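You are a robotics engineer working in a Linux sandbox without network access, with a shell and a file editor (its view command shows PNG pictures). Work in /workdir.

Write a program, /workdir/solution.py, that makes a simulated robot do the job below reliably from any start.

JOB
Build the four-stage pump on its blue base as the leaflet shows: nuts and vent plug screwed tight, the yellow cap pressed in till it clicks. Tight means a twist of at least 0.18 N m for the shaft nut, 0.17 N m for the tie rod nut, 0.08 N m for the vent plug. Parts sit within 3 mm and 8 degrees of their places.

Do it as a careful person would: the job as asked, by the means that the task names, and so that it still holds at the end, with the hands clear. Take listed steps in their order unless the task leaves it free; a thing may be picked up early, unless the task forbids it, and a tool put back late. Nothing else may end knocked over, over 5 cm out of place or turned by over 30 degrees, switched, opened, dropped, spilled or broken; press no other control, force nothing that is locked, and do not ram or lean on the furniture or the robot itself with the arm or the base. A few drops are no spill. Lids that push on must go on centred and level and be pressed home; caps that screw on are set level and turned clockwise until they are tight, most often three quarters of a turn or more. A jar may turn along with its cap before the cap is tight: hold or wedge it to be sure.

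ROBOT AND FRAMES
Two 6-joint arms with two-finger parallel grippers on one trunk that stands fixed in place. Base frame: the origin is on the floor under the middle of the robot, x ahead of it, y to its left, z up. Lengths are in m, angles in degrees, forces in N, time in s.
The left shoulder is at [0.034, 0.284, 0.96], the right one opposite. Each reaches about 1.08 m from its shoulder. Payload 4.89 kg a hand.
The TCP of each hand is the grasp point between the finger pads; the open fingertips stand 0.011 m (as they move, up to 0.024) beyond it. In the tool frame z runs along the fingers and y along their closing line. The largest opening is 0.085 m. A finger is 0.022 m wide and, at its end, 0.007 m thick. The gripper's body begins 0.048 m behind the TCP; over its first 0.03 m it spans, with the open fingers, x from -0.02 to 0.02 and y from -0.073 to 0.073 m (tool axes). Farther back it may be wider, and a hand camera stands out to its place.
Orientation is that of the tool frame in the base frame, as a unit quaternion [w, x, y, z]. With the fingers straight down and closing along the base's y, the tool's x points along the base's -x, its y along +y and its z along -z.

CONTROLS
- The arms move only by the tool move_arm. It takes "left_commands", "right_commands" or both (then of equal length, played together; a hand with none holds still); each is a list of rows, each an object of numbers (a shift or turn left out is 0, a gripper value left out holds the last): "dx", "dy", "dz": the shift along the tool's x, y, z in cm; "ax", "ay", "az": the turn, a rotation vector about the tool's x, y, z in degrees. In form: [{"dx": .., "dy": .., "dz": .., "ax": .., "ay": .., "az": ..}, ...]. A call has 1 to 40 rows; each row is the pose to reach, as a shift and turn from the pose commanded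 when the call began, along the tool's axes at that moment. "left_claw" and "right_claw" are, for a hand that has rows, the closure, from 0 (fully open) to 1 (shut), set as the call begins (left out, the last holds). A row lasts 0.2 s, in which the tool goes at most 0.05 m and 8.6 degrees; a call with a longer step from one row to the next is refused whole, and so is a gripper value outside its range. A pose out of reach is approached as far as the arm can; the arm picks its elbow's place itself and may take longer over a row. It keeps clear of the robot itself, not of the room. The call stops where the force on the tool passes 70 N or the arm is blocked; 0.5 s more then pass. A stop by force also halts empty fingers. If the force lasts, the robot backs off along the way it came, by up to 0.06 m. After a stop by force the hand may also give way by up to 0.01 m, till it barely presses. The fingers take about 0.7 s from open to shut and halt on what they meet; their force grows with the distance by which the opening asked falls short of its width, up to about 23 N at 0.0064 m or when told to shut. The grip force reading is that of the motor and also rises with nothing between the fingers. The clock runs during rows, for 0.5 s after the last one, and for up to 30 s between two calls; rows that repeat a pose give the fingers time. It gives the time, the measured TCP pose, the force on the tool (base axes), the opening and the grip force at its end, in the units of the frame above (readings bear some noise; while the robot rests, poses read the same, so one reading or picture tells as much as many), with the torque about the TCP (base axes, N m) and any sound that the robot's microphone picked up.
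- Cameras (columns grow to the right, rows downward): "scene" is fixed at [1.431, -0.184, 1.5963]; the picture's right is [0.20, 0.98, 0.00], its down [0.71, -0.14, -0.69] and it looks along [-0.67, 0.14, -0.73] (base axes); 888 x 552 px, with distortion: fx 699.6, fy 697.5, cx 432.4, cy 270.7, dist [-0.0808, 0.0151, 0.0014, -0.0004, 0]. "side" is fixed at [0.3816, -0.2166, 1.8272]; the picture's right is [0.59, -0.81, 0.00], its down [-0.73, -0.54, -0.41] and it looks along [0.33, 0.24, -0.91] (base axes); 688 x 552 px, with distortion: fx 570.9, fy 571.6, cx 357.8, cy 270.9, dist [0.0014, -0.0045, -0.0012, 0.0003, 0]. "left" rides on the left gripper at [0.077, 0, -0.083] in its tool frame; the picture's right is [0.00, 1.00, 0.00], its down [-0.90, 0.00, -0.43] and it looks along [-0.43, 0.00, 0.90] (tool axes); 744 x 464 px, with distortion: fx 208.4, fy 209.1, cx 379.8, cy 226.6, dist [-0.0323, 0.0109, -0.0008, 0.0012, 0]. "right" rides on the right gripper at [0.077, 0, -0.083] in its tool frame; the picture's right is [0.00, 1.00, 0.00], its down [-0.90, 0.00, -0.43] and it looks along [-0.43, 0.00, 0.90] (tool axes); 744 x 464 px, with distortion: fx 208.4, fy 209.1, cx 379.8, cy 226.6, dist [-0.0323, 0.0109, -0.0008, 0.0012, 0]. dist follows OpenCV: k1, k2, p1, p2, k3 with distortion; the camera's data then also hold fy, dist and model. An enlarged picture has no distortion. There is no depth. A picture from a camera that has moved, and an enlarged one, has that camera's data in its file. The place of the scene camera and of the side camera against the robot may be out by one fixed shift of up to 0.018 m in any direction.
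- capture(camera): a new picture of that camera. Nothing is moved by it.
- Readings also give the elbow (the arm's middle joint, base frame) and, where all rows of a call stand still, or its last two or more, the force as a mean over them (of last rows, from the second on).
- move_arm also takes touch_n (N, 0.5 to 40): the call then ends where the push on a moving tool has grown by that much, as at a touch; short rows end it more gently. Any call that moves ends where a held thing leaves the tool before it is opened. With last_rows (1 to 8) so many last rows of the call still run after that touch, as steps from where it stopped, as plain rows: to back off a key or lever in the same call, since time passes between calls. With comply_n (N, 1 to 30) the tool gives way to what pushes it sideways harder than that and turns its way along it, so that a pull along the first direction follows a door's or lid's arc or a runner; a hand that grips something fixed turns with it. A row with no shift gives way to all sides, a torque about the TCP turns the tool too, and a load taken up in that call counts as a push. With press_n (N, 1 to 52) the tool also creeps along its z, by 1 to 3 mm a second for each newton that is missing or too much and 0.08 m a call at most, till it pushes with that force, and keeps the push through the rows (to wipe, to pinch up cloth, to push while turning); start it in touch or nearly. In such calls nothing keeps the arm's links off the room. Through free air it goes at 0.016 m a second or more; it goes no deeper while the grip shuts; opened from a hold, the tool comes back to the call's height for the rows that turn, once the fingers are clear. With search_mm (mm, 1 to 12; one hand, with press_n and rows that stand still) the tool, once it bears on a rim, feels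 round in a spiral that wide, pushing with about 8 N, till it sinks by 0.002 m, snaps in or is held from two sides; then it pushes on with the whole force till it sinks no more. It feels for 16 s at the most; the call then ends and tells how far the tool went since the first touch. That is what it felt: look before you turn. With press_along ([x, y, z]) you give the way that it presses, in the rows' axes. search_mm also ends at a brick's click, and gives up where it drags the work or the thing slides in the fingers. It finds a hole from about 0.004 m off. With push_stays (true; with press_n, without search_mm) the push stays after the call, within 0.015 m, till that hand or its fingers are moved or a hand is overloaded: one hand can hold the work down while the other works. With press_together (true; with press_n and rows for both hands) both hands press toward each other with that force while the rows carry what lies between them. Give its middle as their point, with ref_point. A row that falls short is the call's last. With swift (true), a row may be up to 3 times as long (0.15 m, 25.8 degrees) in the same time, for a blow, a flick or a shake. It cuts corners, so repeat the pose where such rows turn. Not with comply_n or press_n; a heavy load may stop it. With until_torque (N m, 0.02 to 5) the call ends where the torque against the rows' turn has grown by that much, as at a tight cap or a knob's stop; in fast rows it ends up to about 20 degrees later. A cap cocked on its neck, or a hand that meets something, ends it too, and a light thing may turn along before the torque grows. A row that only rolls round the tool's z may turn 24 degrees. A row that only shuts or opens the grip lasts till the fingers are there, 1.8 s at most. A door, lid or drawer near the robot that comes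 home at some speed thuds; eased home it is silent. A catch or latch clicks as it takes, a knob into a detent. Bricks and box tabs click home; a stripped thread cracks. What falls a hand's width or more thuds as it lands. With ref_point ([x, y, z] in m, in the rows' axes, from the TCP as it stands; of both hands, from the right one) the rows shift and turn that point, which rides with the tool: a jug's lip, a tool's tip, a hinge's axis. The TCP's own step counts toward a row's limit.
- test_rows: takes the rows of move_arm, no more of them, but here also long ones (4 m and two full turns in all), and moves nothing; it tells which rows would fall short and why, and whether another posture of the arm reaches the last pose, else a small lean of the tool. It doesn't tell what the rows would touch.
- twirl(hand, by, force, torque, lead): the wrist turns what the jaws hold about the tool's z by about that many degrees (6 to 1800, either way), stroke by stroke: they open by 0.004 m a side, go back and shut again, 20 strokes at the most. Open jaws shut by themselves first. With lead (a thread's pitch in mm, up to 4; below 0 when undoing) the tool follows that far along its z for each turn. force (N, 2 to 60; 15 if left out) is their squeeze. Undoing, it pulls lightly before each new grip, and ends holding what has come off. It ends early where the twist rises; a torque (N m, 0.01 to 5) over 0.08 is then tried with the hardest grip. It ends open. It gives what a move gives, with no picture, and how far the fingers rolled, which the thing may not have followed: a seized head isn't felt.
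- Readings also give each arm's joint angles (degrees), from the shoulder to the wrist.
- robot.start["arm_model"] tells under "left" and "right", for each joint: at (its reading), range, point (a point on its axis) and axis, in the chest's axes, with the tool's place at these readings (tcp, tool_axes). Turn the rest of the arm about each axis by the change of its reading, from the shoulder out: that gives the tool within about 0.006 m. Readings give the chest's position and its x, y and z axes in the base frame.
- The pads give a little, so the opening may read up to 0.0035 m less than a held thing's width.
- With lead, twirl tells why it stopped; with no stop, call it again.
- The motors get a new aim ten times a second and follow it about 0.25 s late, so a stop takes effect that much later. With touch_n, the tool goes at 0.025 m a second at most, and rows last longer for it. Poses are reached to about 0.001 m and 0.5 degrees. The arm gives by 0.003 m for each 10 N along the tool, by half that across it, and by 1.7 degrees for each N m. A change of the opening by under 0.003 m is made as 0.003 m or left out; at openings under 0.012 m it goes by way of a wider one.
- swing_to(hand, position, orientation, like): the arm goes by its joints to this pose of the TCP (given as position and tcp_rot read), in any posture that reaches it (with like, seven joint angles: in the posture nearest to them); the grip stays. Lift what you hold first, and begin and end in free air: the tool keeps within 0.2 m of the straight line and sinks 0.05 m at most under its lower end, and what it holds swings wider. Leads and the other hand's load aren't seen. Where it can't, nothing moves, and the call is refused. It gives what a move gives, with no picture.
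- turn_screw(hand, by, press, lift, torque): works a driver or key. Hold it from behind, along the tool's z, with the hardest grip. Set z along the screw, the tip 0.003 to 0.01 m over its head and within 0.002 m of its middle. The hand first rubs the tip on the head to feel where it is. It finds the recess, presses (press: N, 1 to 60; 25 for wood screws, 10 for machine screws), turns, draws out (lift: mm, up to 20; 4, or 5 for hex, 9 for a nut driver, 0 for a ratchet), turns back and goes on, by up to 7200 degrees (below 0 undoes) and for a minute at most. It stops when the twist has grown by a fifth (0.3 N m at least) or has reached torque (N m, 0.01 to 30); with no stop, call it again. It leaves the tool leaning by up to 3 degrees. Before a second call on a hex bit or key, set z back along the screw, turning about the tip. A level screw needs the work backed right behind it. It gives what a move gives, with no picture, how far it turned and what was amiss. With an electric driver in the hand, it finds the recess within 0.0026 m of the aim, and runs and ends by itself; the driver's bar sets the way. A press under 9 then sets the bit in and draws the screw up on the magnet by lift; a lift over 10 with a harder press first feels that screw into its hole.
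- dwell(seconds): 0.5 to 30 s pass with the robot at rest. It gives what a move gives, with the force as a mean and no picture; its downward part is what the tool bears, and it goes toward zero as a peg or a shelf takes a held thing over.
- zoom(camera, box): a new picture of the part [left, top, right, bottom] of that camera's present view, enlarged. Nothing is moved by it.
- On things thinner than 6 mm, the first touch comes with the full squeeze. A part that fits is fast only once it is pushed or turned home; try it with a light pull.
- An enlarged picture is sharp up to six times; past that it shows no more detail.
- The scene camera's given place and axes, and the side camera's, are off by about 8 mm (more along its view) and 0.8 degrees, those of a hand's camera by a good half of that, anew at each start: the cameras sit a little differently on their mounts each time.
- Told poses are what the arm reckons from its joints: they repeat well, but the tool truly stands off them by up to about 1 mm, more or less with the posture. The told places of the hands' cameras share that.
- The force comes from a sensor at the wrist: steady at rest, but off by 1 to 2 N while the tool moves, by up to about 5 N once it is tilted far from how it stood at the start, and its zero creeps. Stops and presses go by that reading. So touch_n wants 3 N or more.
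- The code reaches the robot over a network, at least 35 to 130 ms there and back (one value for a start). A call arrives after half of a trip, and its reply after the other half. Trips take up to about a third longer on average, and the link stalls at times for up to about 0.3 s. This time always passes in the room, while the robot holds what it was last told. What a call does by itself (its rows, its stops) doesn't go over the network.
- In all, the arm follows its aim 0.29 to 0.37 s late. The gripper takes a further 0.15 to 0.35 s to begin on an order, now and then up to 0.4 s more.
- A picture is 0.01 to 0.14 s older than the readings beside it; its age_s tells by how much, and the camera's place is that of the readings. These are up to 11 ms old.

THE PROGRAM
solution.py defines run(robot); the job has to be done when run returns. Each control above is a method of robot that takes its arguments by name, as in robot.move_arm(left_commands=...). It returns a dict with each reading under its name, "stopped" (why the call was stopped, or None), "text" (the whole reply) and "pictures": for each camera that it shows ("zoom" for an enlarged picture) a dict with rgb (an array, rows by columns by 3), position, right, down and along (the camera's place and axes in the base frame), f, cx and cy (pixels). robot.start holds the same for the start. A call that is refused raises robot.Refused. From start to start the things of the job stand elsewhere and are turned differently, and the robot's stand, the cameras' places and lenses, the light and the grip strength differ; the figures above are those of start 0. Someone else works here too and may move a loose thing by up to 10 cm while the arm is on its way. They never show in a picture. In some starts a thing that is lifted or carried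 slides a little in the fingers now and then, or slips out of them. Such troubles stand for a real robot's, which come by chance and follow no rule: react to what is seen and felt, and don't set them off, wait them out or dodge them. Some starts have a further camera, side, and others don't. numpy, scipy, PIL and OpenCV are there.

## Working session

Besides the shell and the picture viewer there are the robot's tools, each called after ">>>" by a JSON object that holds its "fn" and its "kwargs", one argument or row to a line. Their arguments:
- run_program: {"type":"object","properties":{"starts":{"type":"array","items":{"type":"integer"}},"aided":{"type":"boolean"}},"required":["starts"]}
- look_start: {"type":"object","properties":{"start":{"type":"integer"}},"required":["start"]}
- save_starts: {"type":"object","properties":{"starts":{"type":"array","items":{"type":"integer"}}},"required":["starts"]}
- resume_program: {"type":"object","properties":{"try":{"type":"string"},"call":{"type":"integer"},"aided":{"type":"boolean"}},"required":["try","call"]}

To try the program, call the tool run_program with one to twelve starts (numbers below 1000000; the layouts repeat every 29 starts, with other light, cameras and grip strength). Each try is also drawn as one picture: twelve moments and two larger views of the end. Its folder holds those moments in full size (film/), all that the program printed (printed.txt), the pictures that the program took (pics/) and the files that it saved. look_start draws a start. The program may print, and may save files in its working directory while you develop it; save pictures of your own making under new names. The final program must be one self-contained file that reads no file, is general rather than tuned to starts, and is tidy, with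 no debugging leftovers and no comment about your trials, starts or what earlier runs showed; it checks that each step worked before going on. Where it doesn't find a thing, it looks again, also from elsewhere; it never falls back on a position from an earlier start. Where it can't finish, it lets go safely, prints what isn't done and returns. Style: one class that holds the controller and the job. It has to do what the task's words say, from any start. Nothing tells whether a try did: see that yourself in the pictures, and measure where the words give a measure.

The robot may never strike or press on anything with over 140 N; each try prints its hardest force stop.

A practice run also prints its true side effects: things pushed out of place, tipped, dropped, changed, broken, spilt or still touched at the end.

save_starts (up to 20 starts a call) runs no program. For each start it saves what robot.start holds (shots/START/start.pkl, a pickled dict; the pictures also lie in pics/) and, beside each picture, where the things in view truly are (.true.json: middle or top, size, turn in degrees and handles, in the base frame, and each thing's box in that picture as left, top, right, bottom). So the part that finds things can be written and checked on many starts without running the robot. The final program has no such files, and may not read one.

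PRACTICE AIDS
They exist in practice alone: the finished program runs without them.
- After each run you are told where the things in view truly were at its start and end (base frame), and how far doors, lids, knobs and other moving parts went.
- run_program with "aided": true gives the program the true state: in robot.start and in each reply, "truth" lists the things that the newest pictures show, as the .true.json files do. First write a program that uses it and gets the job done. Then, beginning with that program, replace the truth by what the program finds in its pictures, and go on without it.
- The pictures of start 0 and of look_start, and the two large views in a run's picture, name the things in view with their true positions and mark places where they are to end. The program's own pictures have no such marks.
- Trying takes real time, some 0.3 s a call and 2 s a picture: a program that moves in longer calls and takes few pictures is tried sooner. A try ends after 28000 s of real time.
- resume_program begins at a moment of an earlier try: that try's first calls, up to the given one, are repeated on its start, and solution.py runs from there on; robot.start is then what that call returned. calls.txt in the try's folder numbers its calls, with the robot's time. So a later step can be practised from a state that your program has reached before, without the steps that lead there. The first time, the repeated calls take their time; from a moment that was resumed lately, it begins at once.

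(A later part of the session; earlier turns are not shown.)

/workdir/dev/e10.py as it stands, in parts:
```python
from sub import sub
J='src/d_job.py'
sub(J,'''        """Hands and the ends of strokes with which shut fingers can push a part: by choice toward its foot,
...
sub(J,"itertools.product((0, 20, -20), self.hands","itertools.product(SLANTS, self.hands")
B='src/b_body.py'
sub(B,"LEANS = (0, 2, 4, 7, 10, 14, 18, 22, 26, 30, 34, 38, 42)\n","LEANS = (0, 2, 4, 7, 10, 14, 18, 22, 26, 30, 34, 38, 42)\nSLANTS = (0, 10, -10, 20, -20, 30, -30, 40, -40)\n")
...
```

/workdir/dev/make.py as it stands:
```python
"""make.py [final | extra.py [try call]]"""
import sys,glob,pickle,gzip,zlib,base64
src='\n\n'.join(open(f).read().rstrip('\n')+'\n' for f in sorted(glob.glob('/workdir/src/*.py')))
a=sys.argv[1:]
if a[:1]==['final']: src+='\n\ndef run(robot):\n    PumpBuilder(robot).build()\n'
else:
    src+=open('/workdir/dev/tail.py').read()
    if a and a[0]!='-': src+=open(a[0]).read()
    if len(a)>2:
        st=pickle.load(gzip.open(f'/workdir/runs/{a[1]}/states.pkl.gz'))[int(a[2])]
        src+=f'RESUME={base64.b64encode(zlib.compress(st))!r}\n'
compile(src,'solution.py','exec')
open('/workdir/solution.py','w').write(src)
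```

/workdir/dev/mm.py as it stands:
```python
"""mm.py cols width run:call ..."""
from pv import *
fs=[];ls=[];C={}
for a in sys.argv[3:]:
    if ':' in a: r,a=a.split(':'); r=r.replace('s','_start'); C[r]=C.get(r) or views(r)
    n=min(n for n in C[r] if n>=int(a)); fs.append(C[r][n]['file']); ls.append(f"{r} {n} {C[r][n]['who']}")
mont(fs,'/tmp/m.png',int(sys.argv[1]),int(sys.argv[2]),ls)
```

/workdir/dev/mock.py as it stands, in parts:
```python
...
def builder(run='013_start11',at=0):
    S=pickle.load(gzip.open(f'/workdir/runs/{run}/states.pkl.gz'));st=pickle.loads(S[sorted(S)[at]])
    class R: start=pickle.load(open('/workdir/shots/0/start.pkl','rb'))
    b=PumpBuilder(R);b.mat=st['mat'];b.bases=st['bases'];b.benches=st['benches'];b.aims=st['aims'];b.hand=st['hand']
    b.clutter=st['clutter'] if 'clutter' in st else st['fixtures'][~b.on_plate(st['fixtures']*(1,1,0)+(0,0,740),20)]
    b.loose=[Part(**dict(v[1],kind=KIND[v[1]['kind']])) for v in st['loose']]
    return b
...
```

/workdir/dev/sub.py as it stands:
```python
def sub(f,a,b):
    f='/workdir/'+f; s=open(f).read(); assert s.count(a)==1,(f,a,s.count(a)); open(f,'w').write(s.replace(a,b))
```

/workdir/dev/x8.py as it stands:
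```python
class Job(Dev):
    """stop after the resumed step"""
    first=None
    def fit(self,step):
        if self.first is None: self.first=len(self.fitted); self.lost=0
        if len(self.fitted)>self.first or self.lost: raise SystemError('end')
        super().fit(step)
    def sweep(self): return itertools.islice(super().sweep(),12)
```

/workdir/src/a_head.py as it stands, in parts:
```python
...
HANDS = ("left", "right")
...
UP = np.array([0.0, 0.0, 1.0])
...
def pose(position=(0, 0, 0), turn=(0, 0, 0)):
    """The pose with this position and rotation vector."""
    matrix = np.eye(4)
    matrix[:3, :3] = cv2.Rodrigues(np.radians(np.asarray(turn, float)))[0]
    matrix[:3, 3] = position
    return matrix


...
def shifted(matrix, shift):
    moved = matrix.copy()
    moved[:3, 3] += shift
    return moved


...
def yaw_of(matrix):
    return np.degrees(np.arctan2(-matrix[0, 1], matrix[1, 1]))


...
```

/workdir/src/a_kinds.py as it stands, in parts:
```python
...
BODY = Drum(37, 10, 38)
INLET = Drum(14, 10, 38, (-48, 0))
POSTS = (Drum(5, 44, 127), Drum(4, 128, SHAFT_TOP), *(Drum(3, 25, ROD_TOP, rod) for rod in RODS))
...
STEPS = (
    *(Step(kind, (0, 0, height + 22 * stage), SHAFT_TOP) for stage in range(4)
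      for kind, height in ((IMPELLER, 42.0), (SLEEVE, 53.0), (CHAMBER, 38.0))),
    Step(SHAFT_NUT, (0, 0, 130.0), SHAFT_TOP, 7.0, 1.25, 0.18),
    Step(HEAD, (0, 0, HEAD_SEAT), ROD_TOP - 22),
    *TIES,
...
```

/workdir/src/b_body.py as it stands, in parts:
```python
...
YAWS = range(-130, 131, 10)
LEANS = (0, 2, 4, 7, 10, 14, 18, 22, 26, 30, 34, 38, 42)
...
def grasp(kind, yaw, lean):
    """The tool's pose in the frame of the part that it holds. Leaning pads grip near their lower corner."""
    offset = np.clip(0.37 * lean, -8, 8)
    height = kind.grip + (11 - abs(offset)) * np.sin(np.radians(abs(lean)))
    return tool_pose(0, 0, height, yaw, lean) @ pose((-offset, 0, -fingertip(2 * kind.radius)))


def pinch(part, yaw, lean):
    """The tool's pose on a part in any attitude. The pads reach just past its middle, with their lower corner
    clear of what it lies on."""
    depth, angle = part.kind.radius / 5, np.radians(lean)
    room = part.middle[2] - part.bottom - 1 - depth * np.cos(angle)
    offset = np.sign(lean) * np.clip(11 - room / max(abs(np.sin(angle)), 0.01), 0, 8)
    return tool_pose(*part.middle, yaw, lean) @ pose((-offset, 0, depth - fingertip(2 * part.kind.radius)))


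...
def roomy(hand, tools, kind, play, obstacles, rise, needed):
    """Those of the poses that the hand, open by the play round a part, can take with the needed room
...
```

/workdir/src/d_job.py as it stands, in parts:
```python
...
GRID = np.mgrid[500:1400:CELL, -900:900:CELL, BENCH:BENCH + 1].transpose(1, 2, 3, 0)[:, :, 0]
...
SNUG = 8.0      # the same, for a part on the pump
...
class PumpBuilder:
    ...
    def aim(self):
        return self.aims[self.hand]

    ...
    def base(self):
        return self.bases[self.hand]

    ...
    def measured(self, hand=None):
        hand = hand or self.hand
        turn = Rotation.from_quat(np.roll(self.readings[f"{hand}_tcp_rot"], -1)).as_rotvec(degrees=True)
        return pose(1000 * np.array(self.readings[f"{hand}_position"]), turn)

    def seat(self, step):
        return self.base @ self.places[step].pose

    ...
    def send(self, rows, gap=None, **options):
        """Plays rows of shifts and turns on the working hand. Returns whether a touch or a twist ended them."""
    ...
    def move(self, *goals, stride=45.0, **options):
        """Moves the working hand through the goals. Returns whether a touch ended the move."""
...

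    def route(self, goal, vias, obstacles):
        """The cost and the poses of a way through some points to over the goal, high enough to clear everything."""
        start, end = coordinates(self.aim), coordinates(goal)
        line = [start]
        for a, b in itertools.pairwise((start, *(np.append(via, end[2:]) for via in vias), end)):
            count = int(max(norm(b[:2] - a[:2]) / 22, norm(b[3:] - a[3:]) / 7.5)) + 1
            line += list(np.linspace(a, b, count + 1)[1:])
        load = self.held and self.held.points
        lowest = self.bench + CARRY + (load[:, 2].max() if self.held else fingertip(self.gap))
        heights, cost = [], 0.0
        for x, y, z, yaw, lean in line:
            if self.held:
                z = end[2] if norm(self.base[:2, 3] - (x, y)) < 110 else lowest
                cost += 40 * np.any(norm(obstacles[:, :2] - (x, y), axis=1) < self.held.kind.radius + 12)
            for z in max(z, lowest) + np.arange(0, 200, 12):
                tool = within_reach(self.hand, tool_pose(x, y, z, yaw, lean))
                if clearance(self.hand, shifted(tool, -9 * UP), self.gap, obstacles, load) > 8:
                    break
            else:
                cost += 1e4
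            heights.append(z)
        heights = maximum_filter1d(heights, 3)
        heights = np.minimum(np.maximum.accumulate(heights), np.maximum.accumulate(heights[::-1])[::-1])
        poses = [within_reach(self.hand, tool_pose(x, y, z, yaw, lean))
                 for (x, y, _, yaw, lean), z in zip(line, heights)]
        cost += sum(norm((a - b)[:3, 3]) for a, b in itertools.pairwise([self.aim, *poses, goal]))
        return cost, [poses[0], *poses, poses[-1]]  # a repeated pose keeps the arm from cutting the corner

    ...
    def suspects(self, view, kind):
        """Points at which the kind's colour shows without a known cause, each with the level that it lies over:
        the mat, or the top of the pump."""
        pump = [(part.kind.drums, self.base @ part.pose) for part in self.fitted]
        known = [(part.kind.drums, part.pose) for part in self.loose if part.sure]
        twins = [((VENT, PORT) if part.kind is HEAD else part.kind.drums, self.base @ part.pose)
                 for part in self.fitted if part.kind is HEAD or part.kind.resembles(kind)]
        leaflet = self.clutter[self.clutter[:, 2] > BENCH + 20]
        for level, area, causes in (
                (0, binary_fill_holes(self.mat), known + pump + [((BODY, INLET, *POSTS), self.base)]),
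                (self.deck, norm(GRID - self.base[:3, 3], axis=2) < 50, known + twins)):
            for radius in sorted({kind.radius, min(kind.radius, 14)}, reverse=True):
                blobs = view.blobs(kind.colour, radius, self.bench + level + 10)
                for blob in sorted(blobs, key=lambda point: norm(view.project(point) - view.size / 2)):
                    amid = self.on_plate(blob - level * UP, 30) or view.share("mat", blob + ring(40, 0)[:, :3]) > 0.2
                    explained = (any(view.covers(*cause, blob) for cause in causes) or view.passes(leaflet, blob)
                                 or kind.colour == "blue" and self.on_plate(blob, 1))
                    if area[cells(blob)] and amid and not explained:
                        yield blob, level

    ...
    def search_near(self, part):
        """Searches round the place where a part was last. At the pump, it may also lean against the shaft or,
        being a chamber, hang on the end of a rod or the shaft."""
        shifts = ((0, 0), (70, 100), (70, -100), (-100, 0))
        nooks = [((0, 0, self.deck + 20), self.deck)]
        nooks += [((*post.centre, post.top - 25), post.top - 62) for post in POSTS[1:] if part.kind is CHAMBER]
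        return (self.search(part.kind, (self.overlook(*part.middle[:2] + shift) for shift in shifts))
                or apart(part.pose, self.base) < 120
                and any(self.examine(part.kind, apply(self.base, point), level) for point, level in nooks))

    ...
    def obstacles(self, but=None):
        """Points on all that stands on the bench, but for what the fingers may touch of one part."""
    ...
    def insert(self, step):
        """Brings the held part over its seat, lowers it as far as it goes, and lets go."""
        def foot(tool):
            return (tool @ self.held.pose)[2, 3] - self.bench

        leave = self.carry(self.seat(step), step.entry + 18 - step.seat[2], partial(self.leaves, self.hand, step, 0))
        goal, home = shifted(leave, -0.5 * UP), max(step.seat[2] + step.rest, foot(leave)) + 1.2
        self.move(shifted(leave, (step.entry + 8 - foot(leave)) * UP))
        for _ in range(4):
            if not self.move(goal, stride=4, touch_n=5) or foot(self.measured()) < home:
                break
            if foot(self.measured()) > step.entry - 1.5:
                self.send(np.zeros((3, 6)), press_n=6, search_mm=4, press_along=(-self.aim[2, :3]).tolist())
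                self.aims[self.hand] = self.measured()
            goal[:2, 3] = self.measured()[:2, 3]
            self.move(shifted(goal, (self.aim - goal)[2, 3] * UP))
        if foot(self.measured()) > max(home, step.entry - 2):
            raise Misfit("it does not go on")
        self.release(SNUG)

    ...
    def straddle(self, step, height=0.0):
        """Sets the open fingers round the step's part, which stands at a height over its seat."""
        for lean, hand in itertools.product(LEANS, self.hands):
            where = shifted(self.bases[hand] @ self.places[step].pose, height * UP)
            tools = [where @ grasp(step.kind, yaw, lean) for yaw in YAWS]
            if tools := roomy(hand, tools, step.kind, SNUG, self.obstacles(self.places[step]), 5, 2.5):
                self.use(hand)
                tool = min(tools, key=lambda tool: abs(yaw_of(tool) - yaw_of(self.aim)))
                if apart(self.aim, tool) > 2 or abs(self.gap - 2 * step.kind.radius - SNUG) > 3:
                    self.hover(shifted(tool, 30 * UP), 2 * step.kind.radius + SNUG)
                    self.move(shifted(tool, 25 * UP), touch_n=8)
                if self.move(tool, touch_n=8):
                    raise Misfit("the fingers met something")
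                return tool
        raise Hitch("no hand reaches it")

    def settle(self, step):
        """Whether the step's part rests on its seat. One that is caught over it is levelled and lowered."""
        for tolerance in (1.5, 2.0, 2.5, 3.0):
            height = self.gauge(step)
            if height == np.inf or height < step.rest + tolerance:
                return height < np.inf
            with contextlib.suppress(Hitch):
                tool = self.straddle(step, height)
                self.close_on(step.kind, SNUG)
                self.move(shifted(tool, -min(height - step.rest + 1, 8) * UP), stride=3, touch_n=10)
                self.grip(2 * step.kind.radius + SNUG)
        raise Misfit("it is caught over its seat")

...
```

```bash
cd /workdir && grep -H "^EXAMINE.*True" runs/0[12]*_start*/log.txt runs/030*/log.txt | awk '{for(i=1;i<=NF;i++) if($i=="score") print $(i+1), $0}' | sort -n | head -24 | tr -s ' ' | sed 's/runs.//; s/.log.txt:EXAMINE//' | cut -c1-150; cd dev; python3 mm.py 3 520 029s61:107 029s61:109 029s61:111
```

```text
0.51 016_start18 impeller call 558 [1264.28 298.08 749.76] 0 True [1268.48 290.75 764.36] tilt 107 score 0.51 level 0.0 
0.54 016_start5 impeller call 163 [805.25 306.04 749.45] 0 True [797.64 305.39 739.45] tilt 0 score 0.54 level 0.0 
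0.54 016_start5 impeller call 189 [805.18 307.48 749.45] 0 True [797.72 305.29 739.45] tilt 0 score 0.54 level 0.0 
0.54 016_start5 impeller call 202 [802.4 306.81 749.45] 0 True [797.52 305.28 739.45] tilt 0 score 0.54 level 0.0 
0.54 016_start5 impeller call 228 [803.03 308.81 749.45] 0 True [797.72 305.36 739.45] tilt 0 score 0.54 level 0.0 
0.55 016_start1 chamber call 116 [886. 23.44 749.68] 0 True [880.87 27.48 771.51] tilt 91 score 0.55 level 1.6 
0.55 016_start5 impeller call 176 [802.89 305.47 749.45] 0 True [797.62 305.5 739.45] tilt 0 score 0.55 level 0.0 
0.55 016_start5 impeller call 215 [802. 306.23 749.45] 0 True [797.76 305.28 739.45] tilt 0 score 0.55 level 0.0 
0.59 027_start61 sleeve call 131 [834.9 50.35 808.49] 49.3 True [832.57 52.41 795.91] tilt 90 score 0.59 level 48.5 
0.60 027_start63 chamber call 691 [898.25 43.39 749.56] 0 True [905.56 37.78 770.98] tilt 163 score 0.60 level 0.0 
0.61 029_start61 sleeve call 137 [834.9 50.35 808.49] 49.3 True [839.91 44.37 795.69] tilt 90 score 0.61 level 48.2 
0.62 017_start13 discharge head call 312 [ 672.21 -348.34 750.17] 0 True [ 671.65 -343.91 740.17] tilt 0 score 0.62 level 0.0 
0.62 017_start14 discharge head call 371 [ 725.3 -296.95 750.26] 0 True [ 725.09 -298.45 740.26] tilt 0 score 0.62 level 0.0 
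0.62 020_start8 chamber call 317 [1035.21 253.4 749.57] 0 True [1020.64 247.47 764.6 ] tilt 180 score 0.62 level 0.0 
0.65 016_start1 chamber call 266 [914.2 50.56 749.77] 0 True [906.44 48.41 771.07] tilt 164 score 0.65 level 0.0 
0.72 026_start38 shaft nut call 530 [728.05 -5.34 749.98] 0 True [729.26 -6.59 754.19] tilt 179 score 0.72 level 0.0 
0.72 026_start38 shaft nut call 743 [733.03 29.35 749.98] 0 True [734.65 30.07 754.06] tilt 180 score 0.72 level 0.0 
0.74 020_start1 sleeve call 782 [813.98 38.07 749.88] 0 True [808.76 37.21 751.9 ] tilt 0 score 0.74 level 12.0 
0.74 023_start34 shaft nut call 255 [761.18 52.18 749.58] 0 True [762.22 52.83 753.74] tilt 179 score 0.74 level 0.0 
0.74 027_start59 chamber call 167 [725.27 -96.02 749.86] 0 True [706.48 -92.81 769.74] tilt 90 score 0.74 level 0.0 
0.74 027_start59 chamber call 277 [ 787.47 -153.53 749.86] 0 True [ 767.42 -153.06 769.74] tilt 90 score 0.74 level 0.0 
0.74 027_start61 chamber call 276 [688.04 -62.97 749.19] 0 True [668.46 -60.59 769.22] tilt 90 score 0.74 level 0.0 
0.75 016_start8 chamber call 403 [908.58 215.51 749.97] 0 True [887.99 218.12 769.85] tilt 90 score 0.75 level 0.0 
0.75 017_start14 sleeve call 265 [696.27 258.44 749.36] 0 True [696.99 258.56 739.36] tilt 0 score 0.75 level 0.0 
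```

View /tmp/m.png

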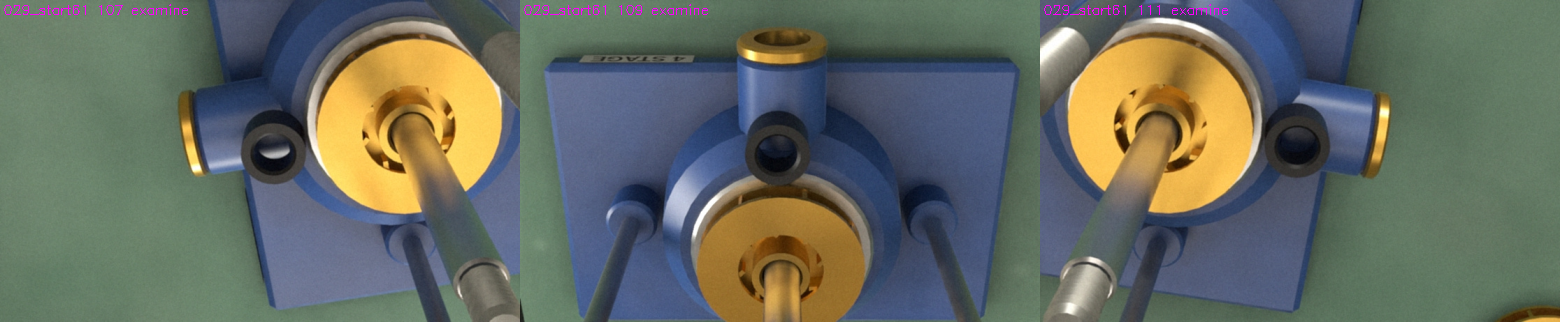

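```bash
cd /workdir/dev && python3 - <<'EOF'
from sub import sub
J='src/d_job.py'
sub(J,'''        the mat, or the top of the pump."""
        pump = [(part.kind.drums, self.base @ part.pose) for part in self.fitted]
''','''        the mat, the ledge of the base, or the top of the pump."""
        pump = [(part.kind.drums, self.base @ part.pose) for part in self.fitted] + [(POSTS, self.base)]
''')
sub(J,'''        for level, area, causes in (
                (0, binary_fill_holes(self.mat), known + pump + [((BODY, INLET, *POSTS), self.base)]),
                (self.deck, norm(GRID - self.base[:3, 3], axis=2) < 50, known + twins)):
''','''        near = norm(GRID - self.base[:3, 3], axis=2) < 55
        for level, area, causes in ((0, binary_fill_holes(self.mat), known + pump + [((BODY, INLET), self.base)]),
                                    (BODY.top - 3, near, known + pump), (self.deck, near, known + twins)):
''')
sub(J,'''        """Searches round the place where a part was last. At the pump, it may also lean against the shaft or,
        being a chamber, hang on the end of a rod or the shaft."""''','''        """Searches round the place where a part was last. At the pump, a large one may also lean against the shaft,
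        and a chamber may hang on the end of a rod or the shaft."""''')
sub(J,'''        nooks = [((0, 0, self.deck + 20), self.deck)]
''','''        nooks = [((0, 0, self.deck + 20), self.deck)] if part.kind.radius > 20 else []
''')
EOF
cd .. && python3 dev/make.py dev/x8.py 027_start61 84
```

```text
(no output)
```

>>> {"fn": "resume_program", "kwargs": {
  "try": "027_start61",
  "call": 84
}}

```text
start 61: the program ran to its end; ended at 293 s after 52 calls; force stops 0; side effects: none; picture: runs/031_start61/film.png
truly, at the start (base frame, m): stage impeller middle [0.961, 0.412, 0.745], turned 71.0 degrees; stage sleeve middle [0.854, 0.236, 0.745], turned 92.0 degrees; stage chamber middle [0.762, -0.189, 0.752], turned 165.0 degrees; stage impeller middle [0.775, 0.176, 0.745], turned -26.0 degrees; stage sleeve middle [0.708, 0.033, 0.745], turned 170.0 degrees; stage chamber middle [0.656, -0.231, 0.752], turned 47.0 degrees; stage impeller middle [0.699, 0.132, 0.745], turned 106.0 degrees; stage sleeve middle [0.655, 0.261, 0.745], turned 28.0 degrees; stage chamber middle [0.689, -0.102, 0.752], turned -5.0 degrees; stage impeller middle [0.964, 0.225, 0.745], turned 177.0 degrees; stage sleeve middle [0.745, 0.241, 0.745], turned -30.0 degrees; stage chamber middle [0.946, -0.016, 0.752], turned -161.0 degrees; discharge head middle [0.922, -0.145, 0.76], turned 24.0 degrees; shaft nut middle [0.781, 0.451, 0.747], turned -124.0 degrees; tie rod nut middle [0.633, 0.105, 0.747], turned 141.0 degrees; tie rod nut middle [0.64, 0.053, 0.747], turned -51.0 degrees
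truly, at the end (base frame, m): stage impeller middle [0.961, 0.412, 0.745], turned 71.0 degrees; stage sleeve middle [0.854, 0.236, 0.745], turned 92.0 degrees; stage chamber middle [0.762, -0.189, 0.752], turned 165.0 degrees; stage impeller middle [0.835, 0.049, 0.787], turned -69.0 degrees; stage sleeve middle [0.835, 0.05, 0.798], turned -53.0 degrees; stage chamber middle [0.656, -0.231, 0.752], turned 47.0 degrees; stage impeller middle [0.699, 0.132, 0.745], turned 106.0 degrees; stage sleeve middle [0.655, 0.261, 0.745], turned 28.0 degrees; stage chamber middle [0.689, -0.102, 0.752], turned -5.0 degrees; stage impeller middle [0.964, 0.225, 0.745], turned 177.0 degrees; stage sleeve middle [0.745, 0.241, 0.745], turned -30.0 degrees; stage chamber middle [0.946, -0.016, 0.752], turned -161.0 degrees; discharge head middle [0.922, -0.145, 0.76], turned 24.0 degrees; shaft nut middle [0.781, 0.451, 0.747], turned -124.0 degrees; tie rod nut middle [0.633, 0.105, 0.747], turned 141.0 degrees; tie rod nut middle [0.64, 0.053, 0.747], turned -51.0 degrees
harness stop end
fitted 2 calls 136 t 292.5 cpu 14
```

```bash
cd /workdir && grep -vE "^  |^STEP" runs/031_start61/log.txt | tr -s ' ' | cut -c1-150 | head -20; python3 dev/make.py dev/x8.py 027_start59 122
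```

```text
GAUGE sleeve call 89 inf 
EXAMINE sleeve call 99 [999.11 115.81 749.19] 0 False 
EXAMINE sleeve call 105 [1000.53 -18.78 749.19] 0 False 
EXAMINE sleeve call 111 [800.34 49.96 784.19] 35 True [799.63 49.14 776.95] tilt 0 score 0.99 level 37.8 
PLAN left sleeve [799.63 49.14 776.95 0. 0. -0. ] 0.99 take [-0. 34.] goal [676. 12. 739.19 -0. 0. 0. ] 
SLID sleeve call 120 [-0.82 -0.12 0.81] [-0. -2.11 0. ] 1.00 
PLAN left sleeve [676.12 12.15 739.19 0. 0. 0.09] 1.00 take [0.09 0. ] goal False 
```

>>> {"fn": "resume_program", "kwargs": {
  "try": "027_start59",
  "call": 122
}}

```text
start 59: the program ran to its end; ended at 465 s after 78 calls; force stops 0; side effects: none; picture: runs/032_start59/film.png
truly, at the start (base frame, m): stage impeller middle [0.772, 0.135, 0.745], turned 12.0 degrees; stage sleeve middle [0.933, 0.223, 0.745], turned 126.0 degrees; stage chamber middle [0.663, -0.278, 0.752], turned -83.0 degrees; stage impeller middle [0.928, 0.293, 0.745], turned -63.0 degrees; stage sleeve middle [0.93, 0.119, 0.745], turned 16.0 degrees; stage chamber middle [0.924, -0.458, 0.752], turned -37.0 degrees; stage impeller middle [0.727, -0.002, 0.745], turned 97.0 degrees; stage sleeve middle [1.047, 0.293, 0.745], turned 91.0 degrees; stage chamber middle [0.782, -0.14, 0.752], turned -33.0 degrees; stage impeller middle [0.657, 0.077, 0.745], turned -60.0 degrees; stage sleeve middle [0.642, 0.263, 0.745], turned 56.0 degrees; stage chamber middle [0.685, -0.175, 0.752], turned -103.0 degrees; discharge head middle [0.93, -0.265, 0.76], turned 1.0 degrees; shaft nut middle [0.974, 0.391, 0.747], turned 98.0 degrees; tie rod nut middle [0.956, 0.077, 0.747], turned -67.0 degrees; tie rod nut middle [0.906, -0.177, 0.747],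 turned -32.0 degrees
truly, at the end (base frame, m): stage impeller middle [0.772, 0.135, 0.745], turned 12.0 degrees; stage sleeve middle [0.755, 0.106, 0.748], turned 96.0 degrees; stage chamber middle [0.663, -0.278, 0.752], turned -83.0 degrees; stage impeller middle [0.835, 0.0, 0.787], turned -96.0 degrees; stage sleeve middle [0.93, 0.119, 0.745], turned 16.0 degrees; stage chamber middle [0.924, -0.458, 0.752], turned -37.0 degrees; stage impeller middle [0.727, -0.002, 0.745], turned 97.0 degrees; stage sleeve middle [1.047, 0.293, 0.745], turned 91.0 degrees; stage chamber middle [0.772, -0.148, 0.752], turned -72.0 degrees; stage impeller middle [0.657, 0.077, 0.745], turned -60.0 degrees; stage sleeve middle [0.835, -0.001, 0.798], turned 9.0 degrees; stage chamber middle [0.835, -0.003, 0.792], turned -66.0 degrees; discharge head middle [0.93, -0.265, 0.76], turned 1.0 degrees; shaft nut middle [0.974, 0.391, 0.747], turned 98.0 degrees; tie rod nut middle [0.956, 0.077, 0.747], turned -67.0 degrees; tie rod nut middle [0.906, -0.177, 0.747], turned -32.0 degrees
harness stop end
fitted 3 calls 200 t 464.4 cpu 25
```

```bash
cd /workdir && grep -vE "^  |^STEP" runs/032_start59/log.txt | tr -s ' ' | cut -c1-150 | grep -v "0 False" | head -30
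```

```text
GAUGE chamber call 127 inf 
EXAMINE chamber call 137 [704.73 24.56 749.65] 0 True [702.95 24.18 769.98] tilt 167 score 0.94 level 0.0 
PLAN right chamber [702.95 24.18 769.98 3.2 170.13 -14.54] 0.94 take [-47.62 -38.58] goal [706.09 -94.83 769.86 -81. 41.75 27.05] 
SLID chamber call 148 [ 0.53 -0.32 -1.32] [-0. 0.58 0. ] 0.82 
EXAMINE chamber call 163 [715.97 -78.49 749.86] 0 True [704.46 -93.16 769.78] tilt 90 score 0.78 level 0.0 
PLAN right chamber [704.46 -93.16 769.78 -61.9 73.8 61.81] 0.78 take [ 79.98 -52. ] goal [ 772.01 -148.01 739.91 -0.08 0.06 110. ] 
PLAN right chamber [ 684.59 -175.01 740. 0. 0. 0. ] 0.88 take [-0. 0.] goal False 
GLANCE failed chamber call 187 
GAUGE chamber call 192 2.04 
GAUGE chamber call 196 2.02 
GAUGE chamber call 200 1.86 
```

```bash
cd /workdir && grep -E "^  (17[6-9]|18[0-9]) " runs/032_start59/log.txt | cut -c1-260; grep -H -A4 "^GLANCE" runs/01[57]_*/log.txt runs/021_*/log.txt | grep -vE "txt-  |^--" | cut -c1-120; grep -H "^GAUGE" runs/01[57]_*/log.txt runs/021_*/log.txt | cut -c1-120; cd dev;  python3 mm.py 3 520 032s59:180 032s59:182 032s59:187 032s59:190 032s59:192 032s59:177
```

```text
  176 t423.6 pick r 10  [684.9, -174.4, 818.2, 0.1, -0.1] F[0.2, -0.2, -0.7] T0.01 gap 73.9 @297
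  177 pick zoom @298
  178 t424.7 pick r 1  [685.0, -175.0, 812.2, -0.2, -0.2] F[0.0, 0.7, -0.3] T0.01 gap 73.9 @299
  179 t427.3 pick r 1 touch_n=8 [684.8, -175.1, 767.7, -0.2, -0.2] F[-0.2, 0.0, -0.4] T0.02 gap 73.9 @300
  180 t429.5 close_on r 1 claw=1.0 [684.7, -175.1, 767.8, -0.2, -0.2] F[-0.6, -0.1, 0.6] T0.01 gap 60.0 @302
  181 pick zoom @303
  182 t435.2 carry r 22  [833.3, 0.1, 930.9, 40.2, 0.1] F[-0.4, 0.9, -1.1] T0.03 gap 60.0 @308
  183 has_slid zoom @309
  184 t436.4 insert r 1  [834.5, -0.2, 920.3, 39.6, 0.2] F[-0.1, 0.5, -1.1] T0.02 gap 60.0 @310
  185 t441.2 insert r 20 touch_n=5 [834.8, -0.1, 841.8, 39.7, -0.1] F[-0.6, 0.0, -0.6] T0.03 gap 60.0 @314
  186 t442.6 release r 1 claw=0.2 [834.8, 0.0, 841.9, 39.6, -0.6] F[-0.4, 0.0, 0.4] T0.01 gap 68.0 @315
  187 glance zoom @316
  188 t444.7 gauge r 6  [834.8, 0.1, 901.9, 45.1, 0.1] F[-0.5, 0.6, 0.2] T0.01 gap 68.0 @317
  189 t446.1 gauge r 1 claw=0.0 [834.8, 0.2, 901.9, 45.1, 0.1] F[-0.4, 0.5, 0.0] T0.01 gap 85.1 @318
runs/015_start3/log.txt:GLANCE failed vent plug call 470 
runs/017_start10/log.txt:GLANCE failed tie rod nut call 393 
runs/017_start17/log.txt:GLANCE failed tie rod nut call 408 
runs/017_start17/log.txt:GLANCE failed cap call 537 
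runs/017_start19/log.txt:GLANCE failed sleeve call 245 
runs/017_start9/log.txt:GLANCE failed sleeve call 166 
runs/021_start29/log.txt:GLANCE failed tie rod nut call 475 
runs/021_start31/log.txt:GLANCE failed tie rod nut call 387 
runs/021_start33/log.txt:GLANCE failed tie rod nut call 399 
runs/021_start41/log.txt:GLANCE failed tie rod nut call 413 
runs/021_start48/log.txt:GLANCE failed shaft nut call 253 
runs/021_start48/log.txt:GLANCE failed shaft nut call 305 
runs/021_start48/log.txt:GLANCE failed tie rod nut call 407 
runs/021_start48/log.txt:GLANCE failed cap call 532 
runs/015_start3/log.txt:GAUGE vent plug call 475 4.34 
runs/017_start10/log.txt:GAUGE tie rod nut call 398 0.83 
runs/017_start14/log.txt:GAUGE impeller call 174 inf 
runs/017_start17/log.txt:GAUGE tie rod nut call 413 0.62 
runs/017_start17/log.txt:GAUGE cap call 542 0.32 
runs/017_start19/log.txt:GAUGE sleeve call 250 -0.65 
runs/017_start9/log.txt:GAUGE sleeve call 171 -0.09 
runs/021_start29/log.txt:GAUGE sleeve call 146 inf 
runs/021_start29/log.txt:GAUGE tie rod nut call 480 1.85 
runs/021_start31/log.txt:GAUGE tie rod nut call 392 1.07 
runs/021_start33/log.txt:GAUGE tie rod nut call 404 1.21 
runs/021_start41/log.txt:GAUGE tie rod nut call 418 0.86 
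runs/021_start48/log.txt:GAUGE shaft nut call 258 6.89 
runs/021_start48/log.txt:GAUGE shaft nut call 310 0.42 
runs/021_start48/log.txt:GAUGE tie rod nut call 412 1.58 
runs/021_start48/log.txt:GAUGE cap call 537 0.6 
```

View /tmp/m.png

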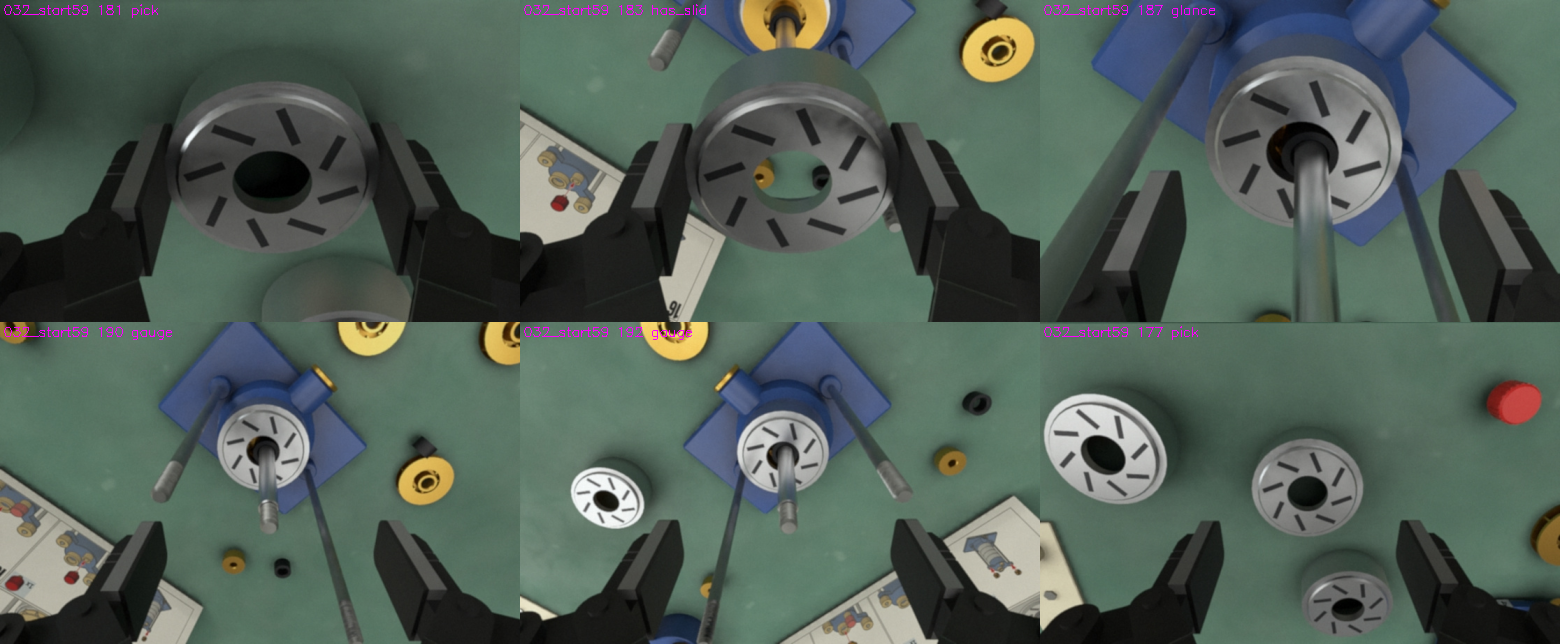

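```bash
cd /workdir/dev && cat > t10.py <<'EOF'
from mock import *
for run in ('027_start59','027_start69'):
  b=builder(run,0);print(b.base[:2,3])
  for n,step in enumerate(STEPS[:10]):
    b.fitted=list(b.places.values())[:n];O=b.obstacles(b.places[step]);out=[]
    for shift,up,room in ((0,0,2.5),(0,0,1.5),(0,8,2.5),(14,4,1.5)):
        where=shifted(b.seat(step),(2+up)*UP)
        r=[(h[0],lean,round(yaw_of(t[0]))) for lean in LEANS for h in HANDS if (shift==0 or lean>21) and (t:=roomy(h,[where@grasp(step.kind,y,lean)@pose((shift,0,0)) for y in YAWS],step.kind,SNUG,O,5,room))]
        out.append((len(r),r[:1]))
    print(n,step.kind.name,out)
EOF
python3 t10.py
```

```text
[834.71  -0.13]
0 impeller [(0, []), (0, []), (0, []), (10, [('l', 26, 0)])]
1 sleeve [(4, [('l', 38, 0)]), (6, [('l', 34, 0)]), (4, [('l', 38, 0)]), (12, [('l', 22, 0)])]
2 chamber [(0, []), (0, []), (0, []), (10, [('l', 26, 0)])]
3 impeller [(0, []), (0, []), (0, []), (8, [('l', 30, 0)])]
4 sleeve [(12, [('l', 0, -40)]), (12, [('l', 0, -40)]), (14, [('l', 0, -50)]), (12, [('l', 22, 0)])]
5 chamber [(0, []), (0, []), (0, []), (10, [('l', 26, 0)])]
6 impeller [(14, [('l', 0, -50)]), (14, [('l', 0, -50)]), (14, [('l', 0, -50)]), (8, [('l', 30, 0)])]
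7 sleeve [(16, [('l', 0, -50)]), (20, [('l', 0, -50)]), (20, [('l', 0, -50)]), (12, [('l', 22, 0)])]
8 chamber [(14, [('l', 0, -50)]), (14, [('l', 0, -50)]), (14, [('l', 0, -50)]), (10, [('l', 26, 0)])]
9 impeller [(16, [('l', 0, -50)]), (16, [('l', 0, -50)]), (18, [('l', 0, -50)]), (10, [('l', 26, 0)])]
[885.35 150.21]
0 impeller [(0, []), (0, []), (0, []), (10, [('l', 26, 0)])]
1 sleeve [(4, [('l', 38, 0)]), (6, [('l', 34, 0)]), (4, [('l', 38, 0)]), (11, [('l', 22, 0)])]
2 chamber [(0, []), (0, []), (0, []), (10, [('l', 26, 0)])]
3 impeller [(0, []), (0, []), (0, []), (8, [('l', 30, 0)])]
4 sleeve [(8, [('l', 0, 40)]), (8, [('l', 0, 40)]), (8, [('l', 0, 50)]), (11, [('l', 22, 0)])]
5 chamber [(0, []), (0, []), (0, []), (10, [('l', 26, 0)])]
6 impeller [(7, [('l', 0, 50)]), (7, [('l', 0, 50)]), (7, [('l', 0, 50)]), (8, [('l', 30, 0)])]
7 sleeve [(9, [('l', 0, 50)]), (12, [('l', 0, 50)]), (12, [('l', 0, 50)]), (11, [('l', 22, 0)])]
8 chamber [(7, [('l', 0, 50)]), (7, [('l', 0, 50)]), (7, [('l', 0, 50)]), (10, [('l', 26, 0)])]
9 impeller [(8, [('l', 0, 50)]), (8, [('l', 0, 50)]), (9, [('l', 0, 50)]), (10, [('l', 26, 0)])]
```

```bash
cd /workdir/dev && python3 - <<'EOF'
from sub import sub
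J='src/d_job.py'
sub('src/b_body.py','''def pinch(part, yaw, lean):''','''def nip(kind):
    """Like grasp, but with the front corner of the pads, which gets to a part low down between the tie rods."""
    return shifted(grasp(kind, 0, 30), 3 * UP) @ pose((14, 0, 0))


def pinch(part, yaw, lean):''')
sub(J,'''        for lean, hand in itertools.product(LEANS, self.hands):
            where = shifted(self.bases[hand] @ self.places[step].pose, height * UP)
            tools = [where @ grasp(step.kind, yaw, lean) for yaw in YAWS]
            if tools := roomy(hand, tools, step.kind, SNUG, self.obstacles(self.places[step]), 5, 2.5):
''','''        ways = [([grasp(step.kind, yaw, lean) for yaw in YAWS], 2.5) for lean in LEANS] + [([nip(step.kind)], 1.5)]
        for (grasps, room), hand in itertools.product(ways, self.hands):
            tools = shifted(self.bases[hand] @ self.places[step].pose, height * UP) @ grasps
            if tools := roomy(hand, tools, step.kind, SNUG, self.obstacles(self.places[step]), 5, room):
''')
sub(J,'''                self.send(np.zeros((3, 6)), press_n=6, search_mm=4, press_along=(-self.aim[2, :3]).tolist())
                self.aims[self.hand] = self.measured()
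''','''                self.grope()
''')
sub(J,'''    def route(self, goal''','''    def grope(self):
        """Feels round with what the fingers hold, under a light push, until it sinks."""
        self.send(np.zeros((3, 6)), press_n=6, search_mm=4, press_along=(-self.aim[2, :3]).tolist())
        self.aims[self.hand] = self.measured()

    def route(self, goal''')
sub(J,'''One that is caught over it is levelled and lowered."""
        for tolerance in (1.5, 2.0, 2.5, 3.0):''','''One that is caught over it is centred and lowered."""
        for tolerance in (1.3, 1.6, 2.2, 3.0):''')
sub(J,'''                self.move(shifted(tool, -min(height - step.rest + 1, 8) * UP), stride=3, touch_n=10)
''','''                if self.move(shifted(tool, -min(height - step.rest + 1, 8) * UP), stride=3, touch_n=5):
                    self.grope()
''')
EOF
cd .. && cat dev/x8.py > dev/x9.py && cat >> dev/x9.py <<'EOF'
class Job(Job):
    def load(self,raw):
        super().load(raw); self.hand='right'; self.aims={h:self.measured(h) for h in HANDS}; self.n=187
EOF
grep -n "" runs/032_start59/calls.txt | sed -n '184,190p' | cut -c1-120; python3 dev/make.py dev/x9.py 027_start59 122
```

```text
184:184 436.4 s move_arm
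185:185 441.2 s move_arm
186:186 442.6 s move_arm
187:187 442.7 s zoom
188:188 444.7 s move_arm
189:189 446.1 s move_arm
190:190 446.2 s zoom
```

>>> {"fn": "resume_program", "kwargs": {
  "try": "032_start59",
  "call": 187
}}

```text
start 59: the program ran to its end; ended at 1247 s after 386 calls; force stops 0; side effects: none; picture: runs/033_start59/film.png
truly, at the start (base frame, m): stage impeller middle [0.772, 0.135, 0.745], turned 12.0 degrees; stage sleeve middle [0.933, 0.223, 0.745], turned 126.0 degrees; stage chamber middle [0.663, -0.278, 0.752], turned -83.0 degrees; stage impeller middle [0.928, 0.293, 0.745], turned -63.0 degrees; stage sleeve middle [0.93, 0.119, 0.745], turned 16.0 degrees; stage chamber middle [0.924, -0.458, 0.752], turned -37.0 degrees; stage impeller middle [0.727, -0.002, 0.745], turned 97.0 degrees; stage sleeve middle [1.047, 0.293, 0.745], turned 91.0 degrees; stage chamber middle [0.782, -0.14, 0.752], turned -33.0 degrees; stage impeller middle [0.657, 0.077, 0.745], turned -60.0 degrees; stage sleeve middle [0.642, 0.263, 0.745], turned 56.0 degrees; stage chamber middle [0.685, -0.175, 0.752], turned -103.0 degrees; discharge head middle [0.93, -0.265, 0.76], turned 1.0 degrees; shaft nut middle [0.974, 0.391, 0.747], turned 98.0 degrees; tie rod nut middle [0.956, 0.077, 0.747], turned -67.0 degrees; tie rod nut middle [0.906, -0.177, 0.747], turned -32.0 degrees
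truly, at the end (base frame, m): stage impeller middle [0.774, 0.157, 0.745], turned 3.0 degrees; stage sleeve middle [0.712, 0.234, 0.749], turned -69.0 degrees; stage chamber middle [0.78, 0.118, 0.757], turned 115.0 degrees; stage impeller middle [0.835, 0.0, 0.787], turned -96.0 degrees; stage sleeve middle [0.93, 0.119, 0.745], turned 16.0 degrees; stage chamber middle [0.716, 0.085, 0.752], turned -147.0 degrees; stage impeller middle [0.727, -0.002, 0.745], turned 97.0 degrees; stage sleeve middle [1.047, 0.293, 0.745], turned 91.0 degrees; stage chamber middle [0.759, 0.063, 0.772], turned -105.0 degrees; stage impeller middle [0.657, 0.077, 0.745], turned -60.0 degrees; stage sleeve middle [0.835, -0.001, 0.798], turned 13.0 degrees; stage chamber middle [0.84, -0.004, 0.858], turned -121.0 degrees; discharge head middle [0.93, -0.265, 0.76], turned 1.0 degrees; shaft nut middle [0.974, 0.391, 0.747], turned 98.0 degrees; tie rod nut middle [0.956, 0.077, 0.747], turned -67.0 degrees; tie rod nut middle [0.906, -0.177, 0.747], turned -32.0 degrees
chamber: stopped in row 3 (right hand): it sank and bears again, or is held from two sides; the commanded pose is now the measured one
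chamber: it is not on its seat
chamber: it is not on its seat
chamber: the fingers did not close on it
chamber: it is not on its seat
chamber: the fingers did not close on it
chamber: it is not on its seat
chamber: it is not on its seat
Not fitted: chamber, impeller, sleeve, chamber, impeller, sleeve, chamber, impeller, sleeve, chamber, shaft nut, discharge head, tie rod nut, tie rod nut, vent plug, cap
fitted 2 calls 573 t 1246.7 cpu 97
```

```bash
cd /workdir && cut -c1-330 runs/033_start59/log.txt | grep -v zoom | head -40
```

```text
STEP 2 chamber at call 187 
  188 t444.7 gauge r 6  [834.6, 0.1, 901.8, 44.9, 0.1] F[-0.4, -0.1, -0.1] T0.0 gap 68.0 @102
  189 t446.1 gauge r 1 claw=0.0 [834.7, 0.1, 901.7, 44.9, 0.1] F[-0.4, 0.4, -0.1] T0.01 gap 85.1 @103
  191 t450.2 gauge r 16  [834.5, 0.1, 902.4, -44.8, 0.0] F[-0.3, 0.1, -0.8] T0.02 gap 85.1 @106
GAUGE chamber call 192 1.62 
  193 t454.4 straddle r 12  [819.9, -0.2, 945.0, 0.2, 30.1] F[-0.4, 0.3, 1.1] T0.0 gap 85.1 @110
  194 t455.8 straddle r 1 claw=0.2 [819.9, -0.1, 944.9, 0.1, 30.1] F[-0.4, 0.8, 0.8] T-0.04 gap 68.0 @111
  195 t461.1 straddle r 3 touch_n=8 [820.1, -0.2, 831.2, 0.2, 30.3] F[-0.3, 0.8, 1.6] T-0.03 gap 68.0 @114
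  196 t462.8 straddle r 1 touch_n=8 [819.6, 0.4, 806.6, 0.1, 29.8] F[0.2, -0.2, 1.4] T0.03 gap 68.0 @115
  197 t464.8 close_on r 1 claw=1.0 [819.6, 0.6, 806.9, 0.1, 29.9] F[-0.3, 0.4, 1.3] T-0.02 gap 60.0 @118
  198 t466.0 settle r 1 touch_n=5 [819.6, 0.5, 806.9, -0.0, 29.9] F[0.3, 0.3, 1.4] T0.0 gap 60.0 stopped in row 1 (right hand): the force on the tool changed by as much as was asked; the commanded pose now lies on the row's line, as far along as t @121
  199 t470.5 grope r 3 press_n=6 search_mm=4 [818.3, -0.7, 806.7, -0.5, 30.5] F[0.7, 1.6, 1.0] T-0.03 gap 60.0 the right tool went since the first touch: [-0.0014, -0.0011, 0.0] stopped in row 3 (right hand): it sank and bears again, or is held from two sides; the commanded pose is now the measured one @130
  200 t474.3 gauge r 15  [834.8, -0.2, 902.2, -45.0, 0.2] F[-0.6, 0.1, -1.1] T0.0 gap 60.0 @134
  201 t475.8 gauge r 1 claw=0.0 [834.7, -0.2, 901.7, -45.0, 0.1] F[-0.6, -0.1, 0.0] T0.01 gap 85.1 @135
  203 t480.2 gauge r 17  [835.0, 0.1, 901.8, 44.8, -0.1] F[0.0, 0.3, 0.2] T0.02 gap 85.1 @138
GAUGE chamber call 204 inf 
  205 t483.6 overlook r 10  [776.0, -0.5, 1010.4, 0.1, -0.1] F[-0.3, 0.4, -0.5] T0.0 gap 85.1 @141
  206 t485.3 overlook r 1 claw=0.8 [776.1, -0.5, 1010.3, 0.1, -0.2] F[0.1, 0.6, -0.5] T0.0 gap 17.3 @142
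  208 t490.8 examine r 18  [774.4, -155.3, 825.5, 100.1, -0.2] F[-0.8, 0.3, 0.1] T0.03 gap 17.3 @147
  209 t492.5 examine r 1 claw=0.0 [774.4, -155.2, 825.4, 100.1, -0.2] F[-0.3, 0.1, 0.2] T0.02 gap 85.1 @148
  211 t497.0 examine r 18  [773.9, -154.7, 824.9, 0.0, -0.2] F[0.0, -0.4, -0.7] T0.0 gap 85.1 @151
  213 t501.5 examine r 18  [773.9, -154.8, 825.1, -100.1, 0.0] F[-0.7, 0.8, -0.6] T-0.02 gap 85.1 @155
EXAMINE chamber call 214 [ 774.07 -154.75  749.86] 0 True [ 771.4  -148.15  739.86] tilt 0 score 0.90 level 0.0 
PLAN right chamber [ 771.4  -148.15  739.86    0.      0.    -51.43] 0.90 take [-1.43  0.  ] goal False 
  215 t513.0 pick r 18  [771.1, -148.7, 818.2, -1.7, 0.1] F[-0.5, 0.2, 0.2] T0.01 gap 85.1 @168
  216 t514.1 pick r 1 claw=0.13 [771.4, -147.7, 818.3, -1.7, 0.1] F[0.0, -0.3, 0.2] T0.01 gap 74.4 @169
  218 t515.5 pick r 1  [771.1, -148.2, 811.2, -1.1, 0.1] F[-0.4, 0.1, -0.4] T0.0 gap 74.4 @171
  219 t518.0 pick r 1 touch_n=8 [771.5, -148.0, 767.6, -1.1, 0.1] F[-0.4, 0.1, -0.4] T0.01 gap 74.4 @172
  220 t520.0 close_on r 1 claw=1.0 [771.4, -148.0, 767.7, -1.1, 0.1] F[-0.5, 0.0, -0.6] T0.01 gap 60.0 @174
  222 t525.9 carry r 23  [835.4, -0.1, 929.6, -39.7, 0.1] F[-0.6, -0.4, -1.9] T0.01 gap 60.0 @181
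  224 t527.0 insert r 1  [835.2, -0.2, 919.2, -39.7, 0.1] F[-0.2, -0.2, -1.1] T0.02 gap 60.0 @184
  225 t528.5 insert r 20 touch_n=5 [835.1, -0.2, 913.1, -39.7, 0.1] F[-0.9, -0.1, 0.4] T0.02 gap 60.0 stopped in row 4 (right hand): the force on the tool changed by as much as was asked; the commanded pose now lies on the row's line, as far along as t @186
  226 t533.9 grope r 3 press_n=6 search_mm=4 [836.1, -1.7, 901.4, -39.7, 0.4] F[0.9, 0.5, 1.0] T0.02 gap 60.0 the right tool went since the first touch: [0.0008, -0.0016, -0.0115] stopped in row 3 (right hand): it sank and bears again, or is held from two sides; the commanded pose is now the measured one @194
HITCH 2 chamber call 226 Misfit stopped in row 3 (right hand): it sank and bears again, or is held from two sides; the commanded pose is now the measured one 
  227 t538.4 put_aside r 16  [804.3, -164.0, 817.1, -0.0, 0.1] F[0.0, -0.7, -1.6] T0.01 gap 60.0 @200
  228 t541.2 set_down r 2 touch_n=5 [804.3, -163.9, 767.8, -0.0, 0.1] F[-1.0, -1.0, 2.0] T0.03 gap 60.0 @203
  229 t542.6 release r 1 claw=0.13 [804.4, -163.9, 766.8, -0.0, 0.1] F[0.2, -0.1, -0.1] T0.0 gap 74.4 @204
  230 t546.8 measure_base r 17  [834.8, -0.2, 949.5, -69.6, 0.0] F[0.5, -0.3, 0.1] T0.01 gap 74.4 @207
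  231 t548.1 measure_base r 1 claw=0.0 [834.7, -0.3, 949.7, -69.6, 0.0] F[0.2, -0.2, 0.3] T0.01 gap 85.1 @207
  233 t551.9 measure_base r 14  [834.8, -0.1, 949.9, -0.5, 0.1] F[-0.5, -0.4, 0.0] T0.02 gap 85.1 @210
```

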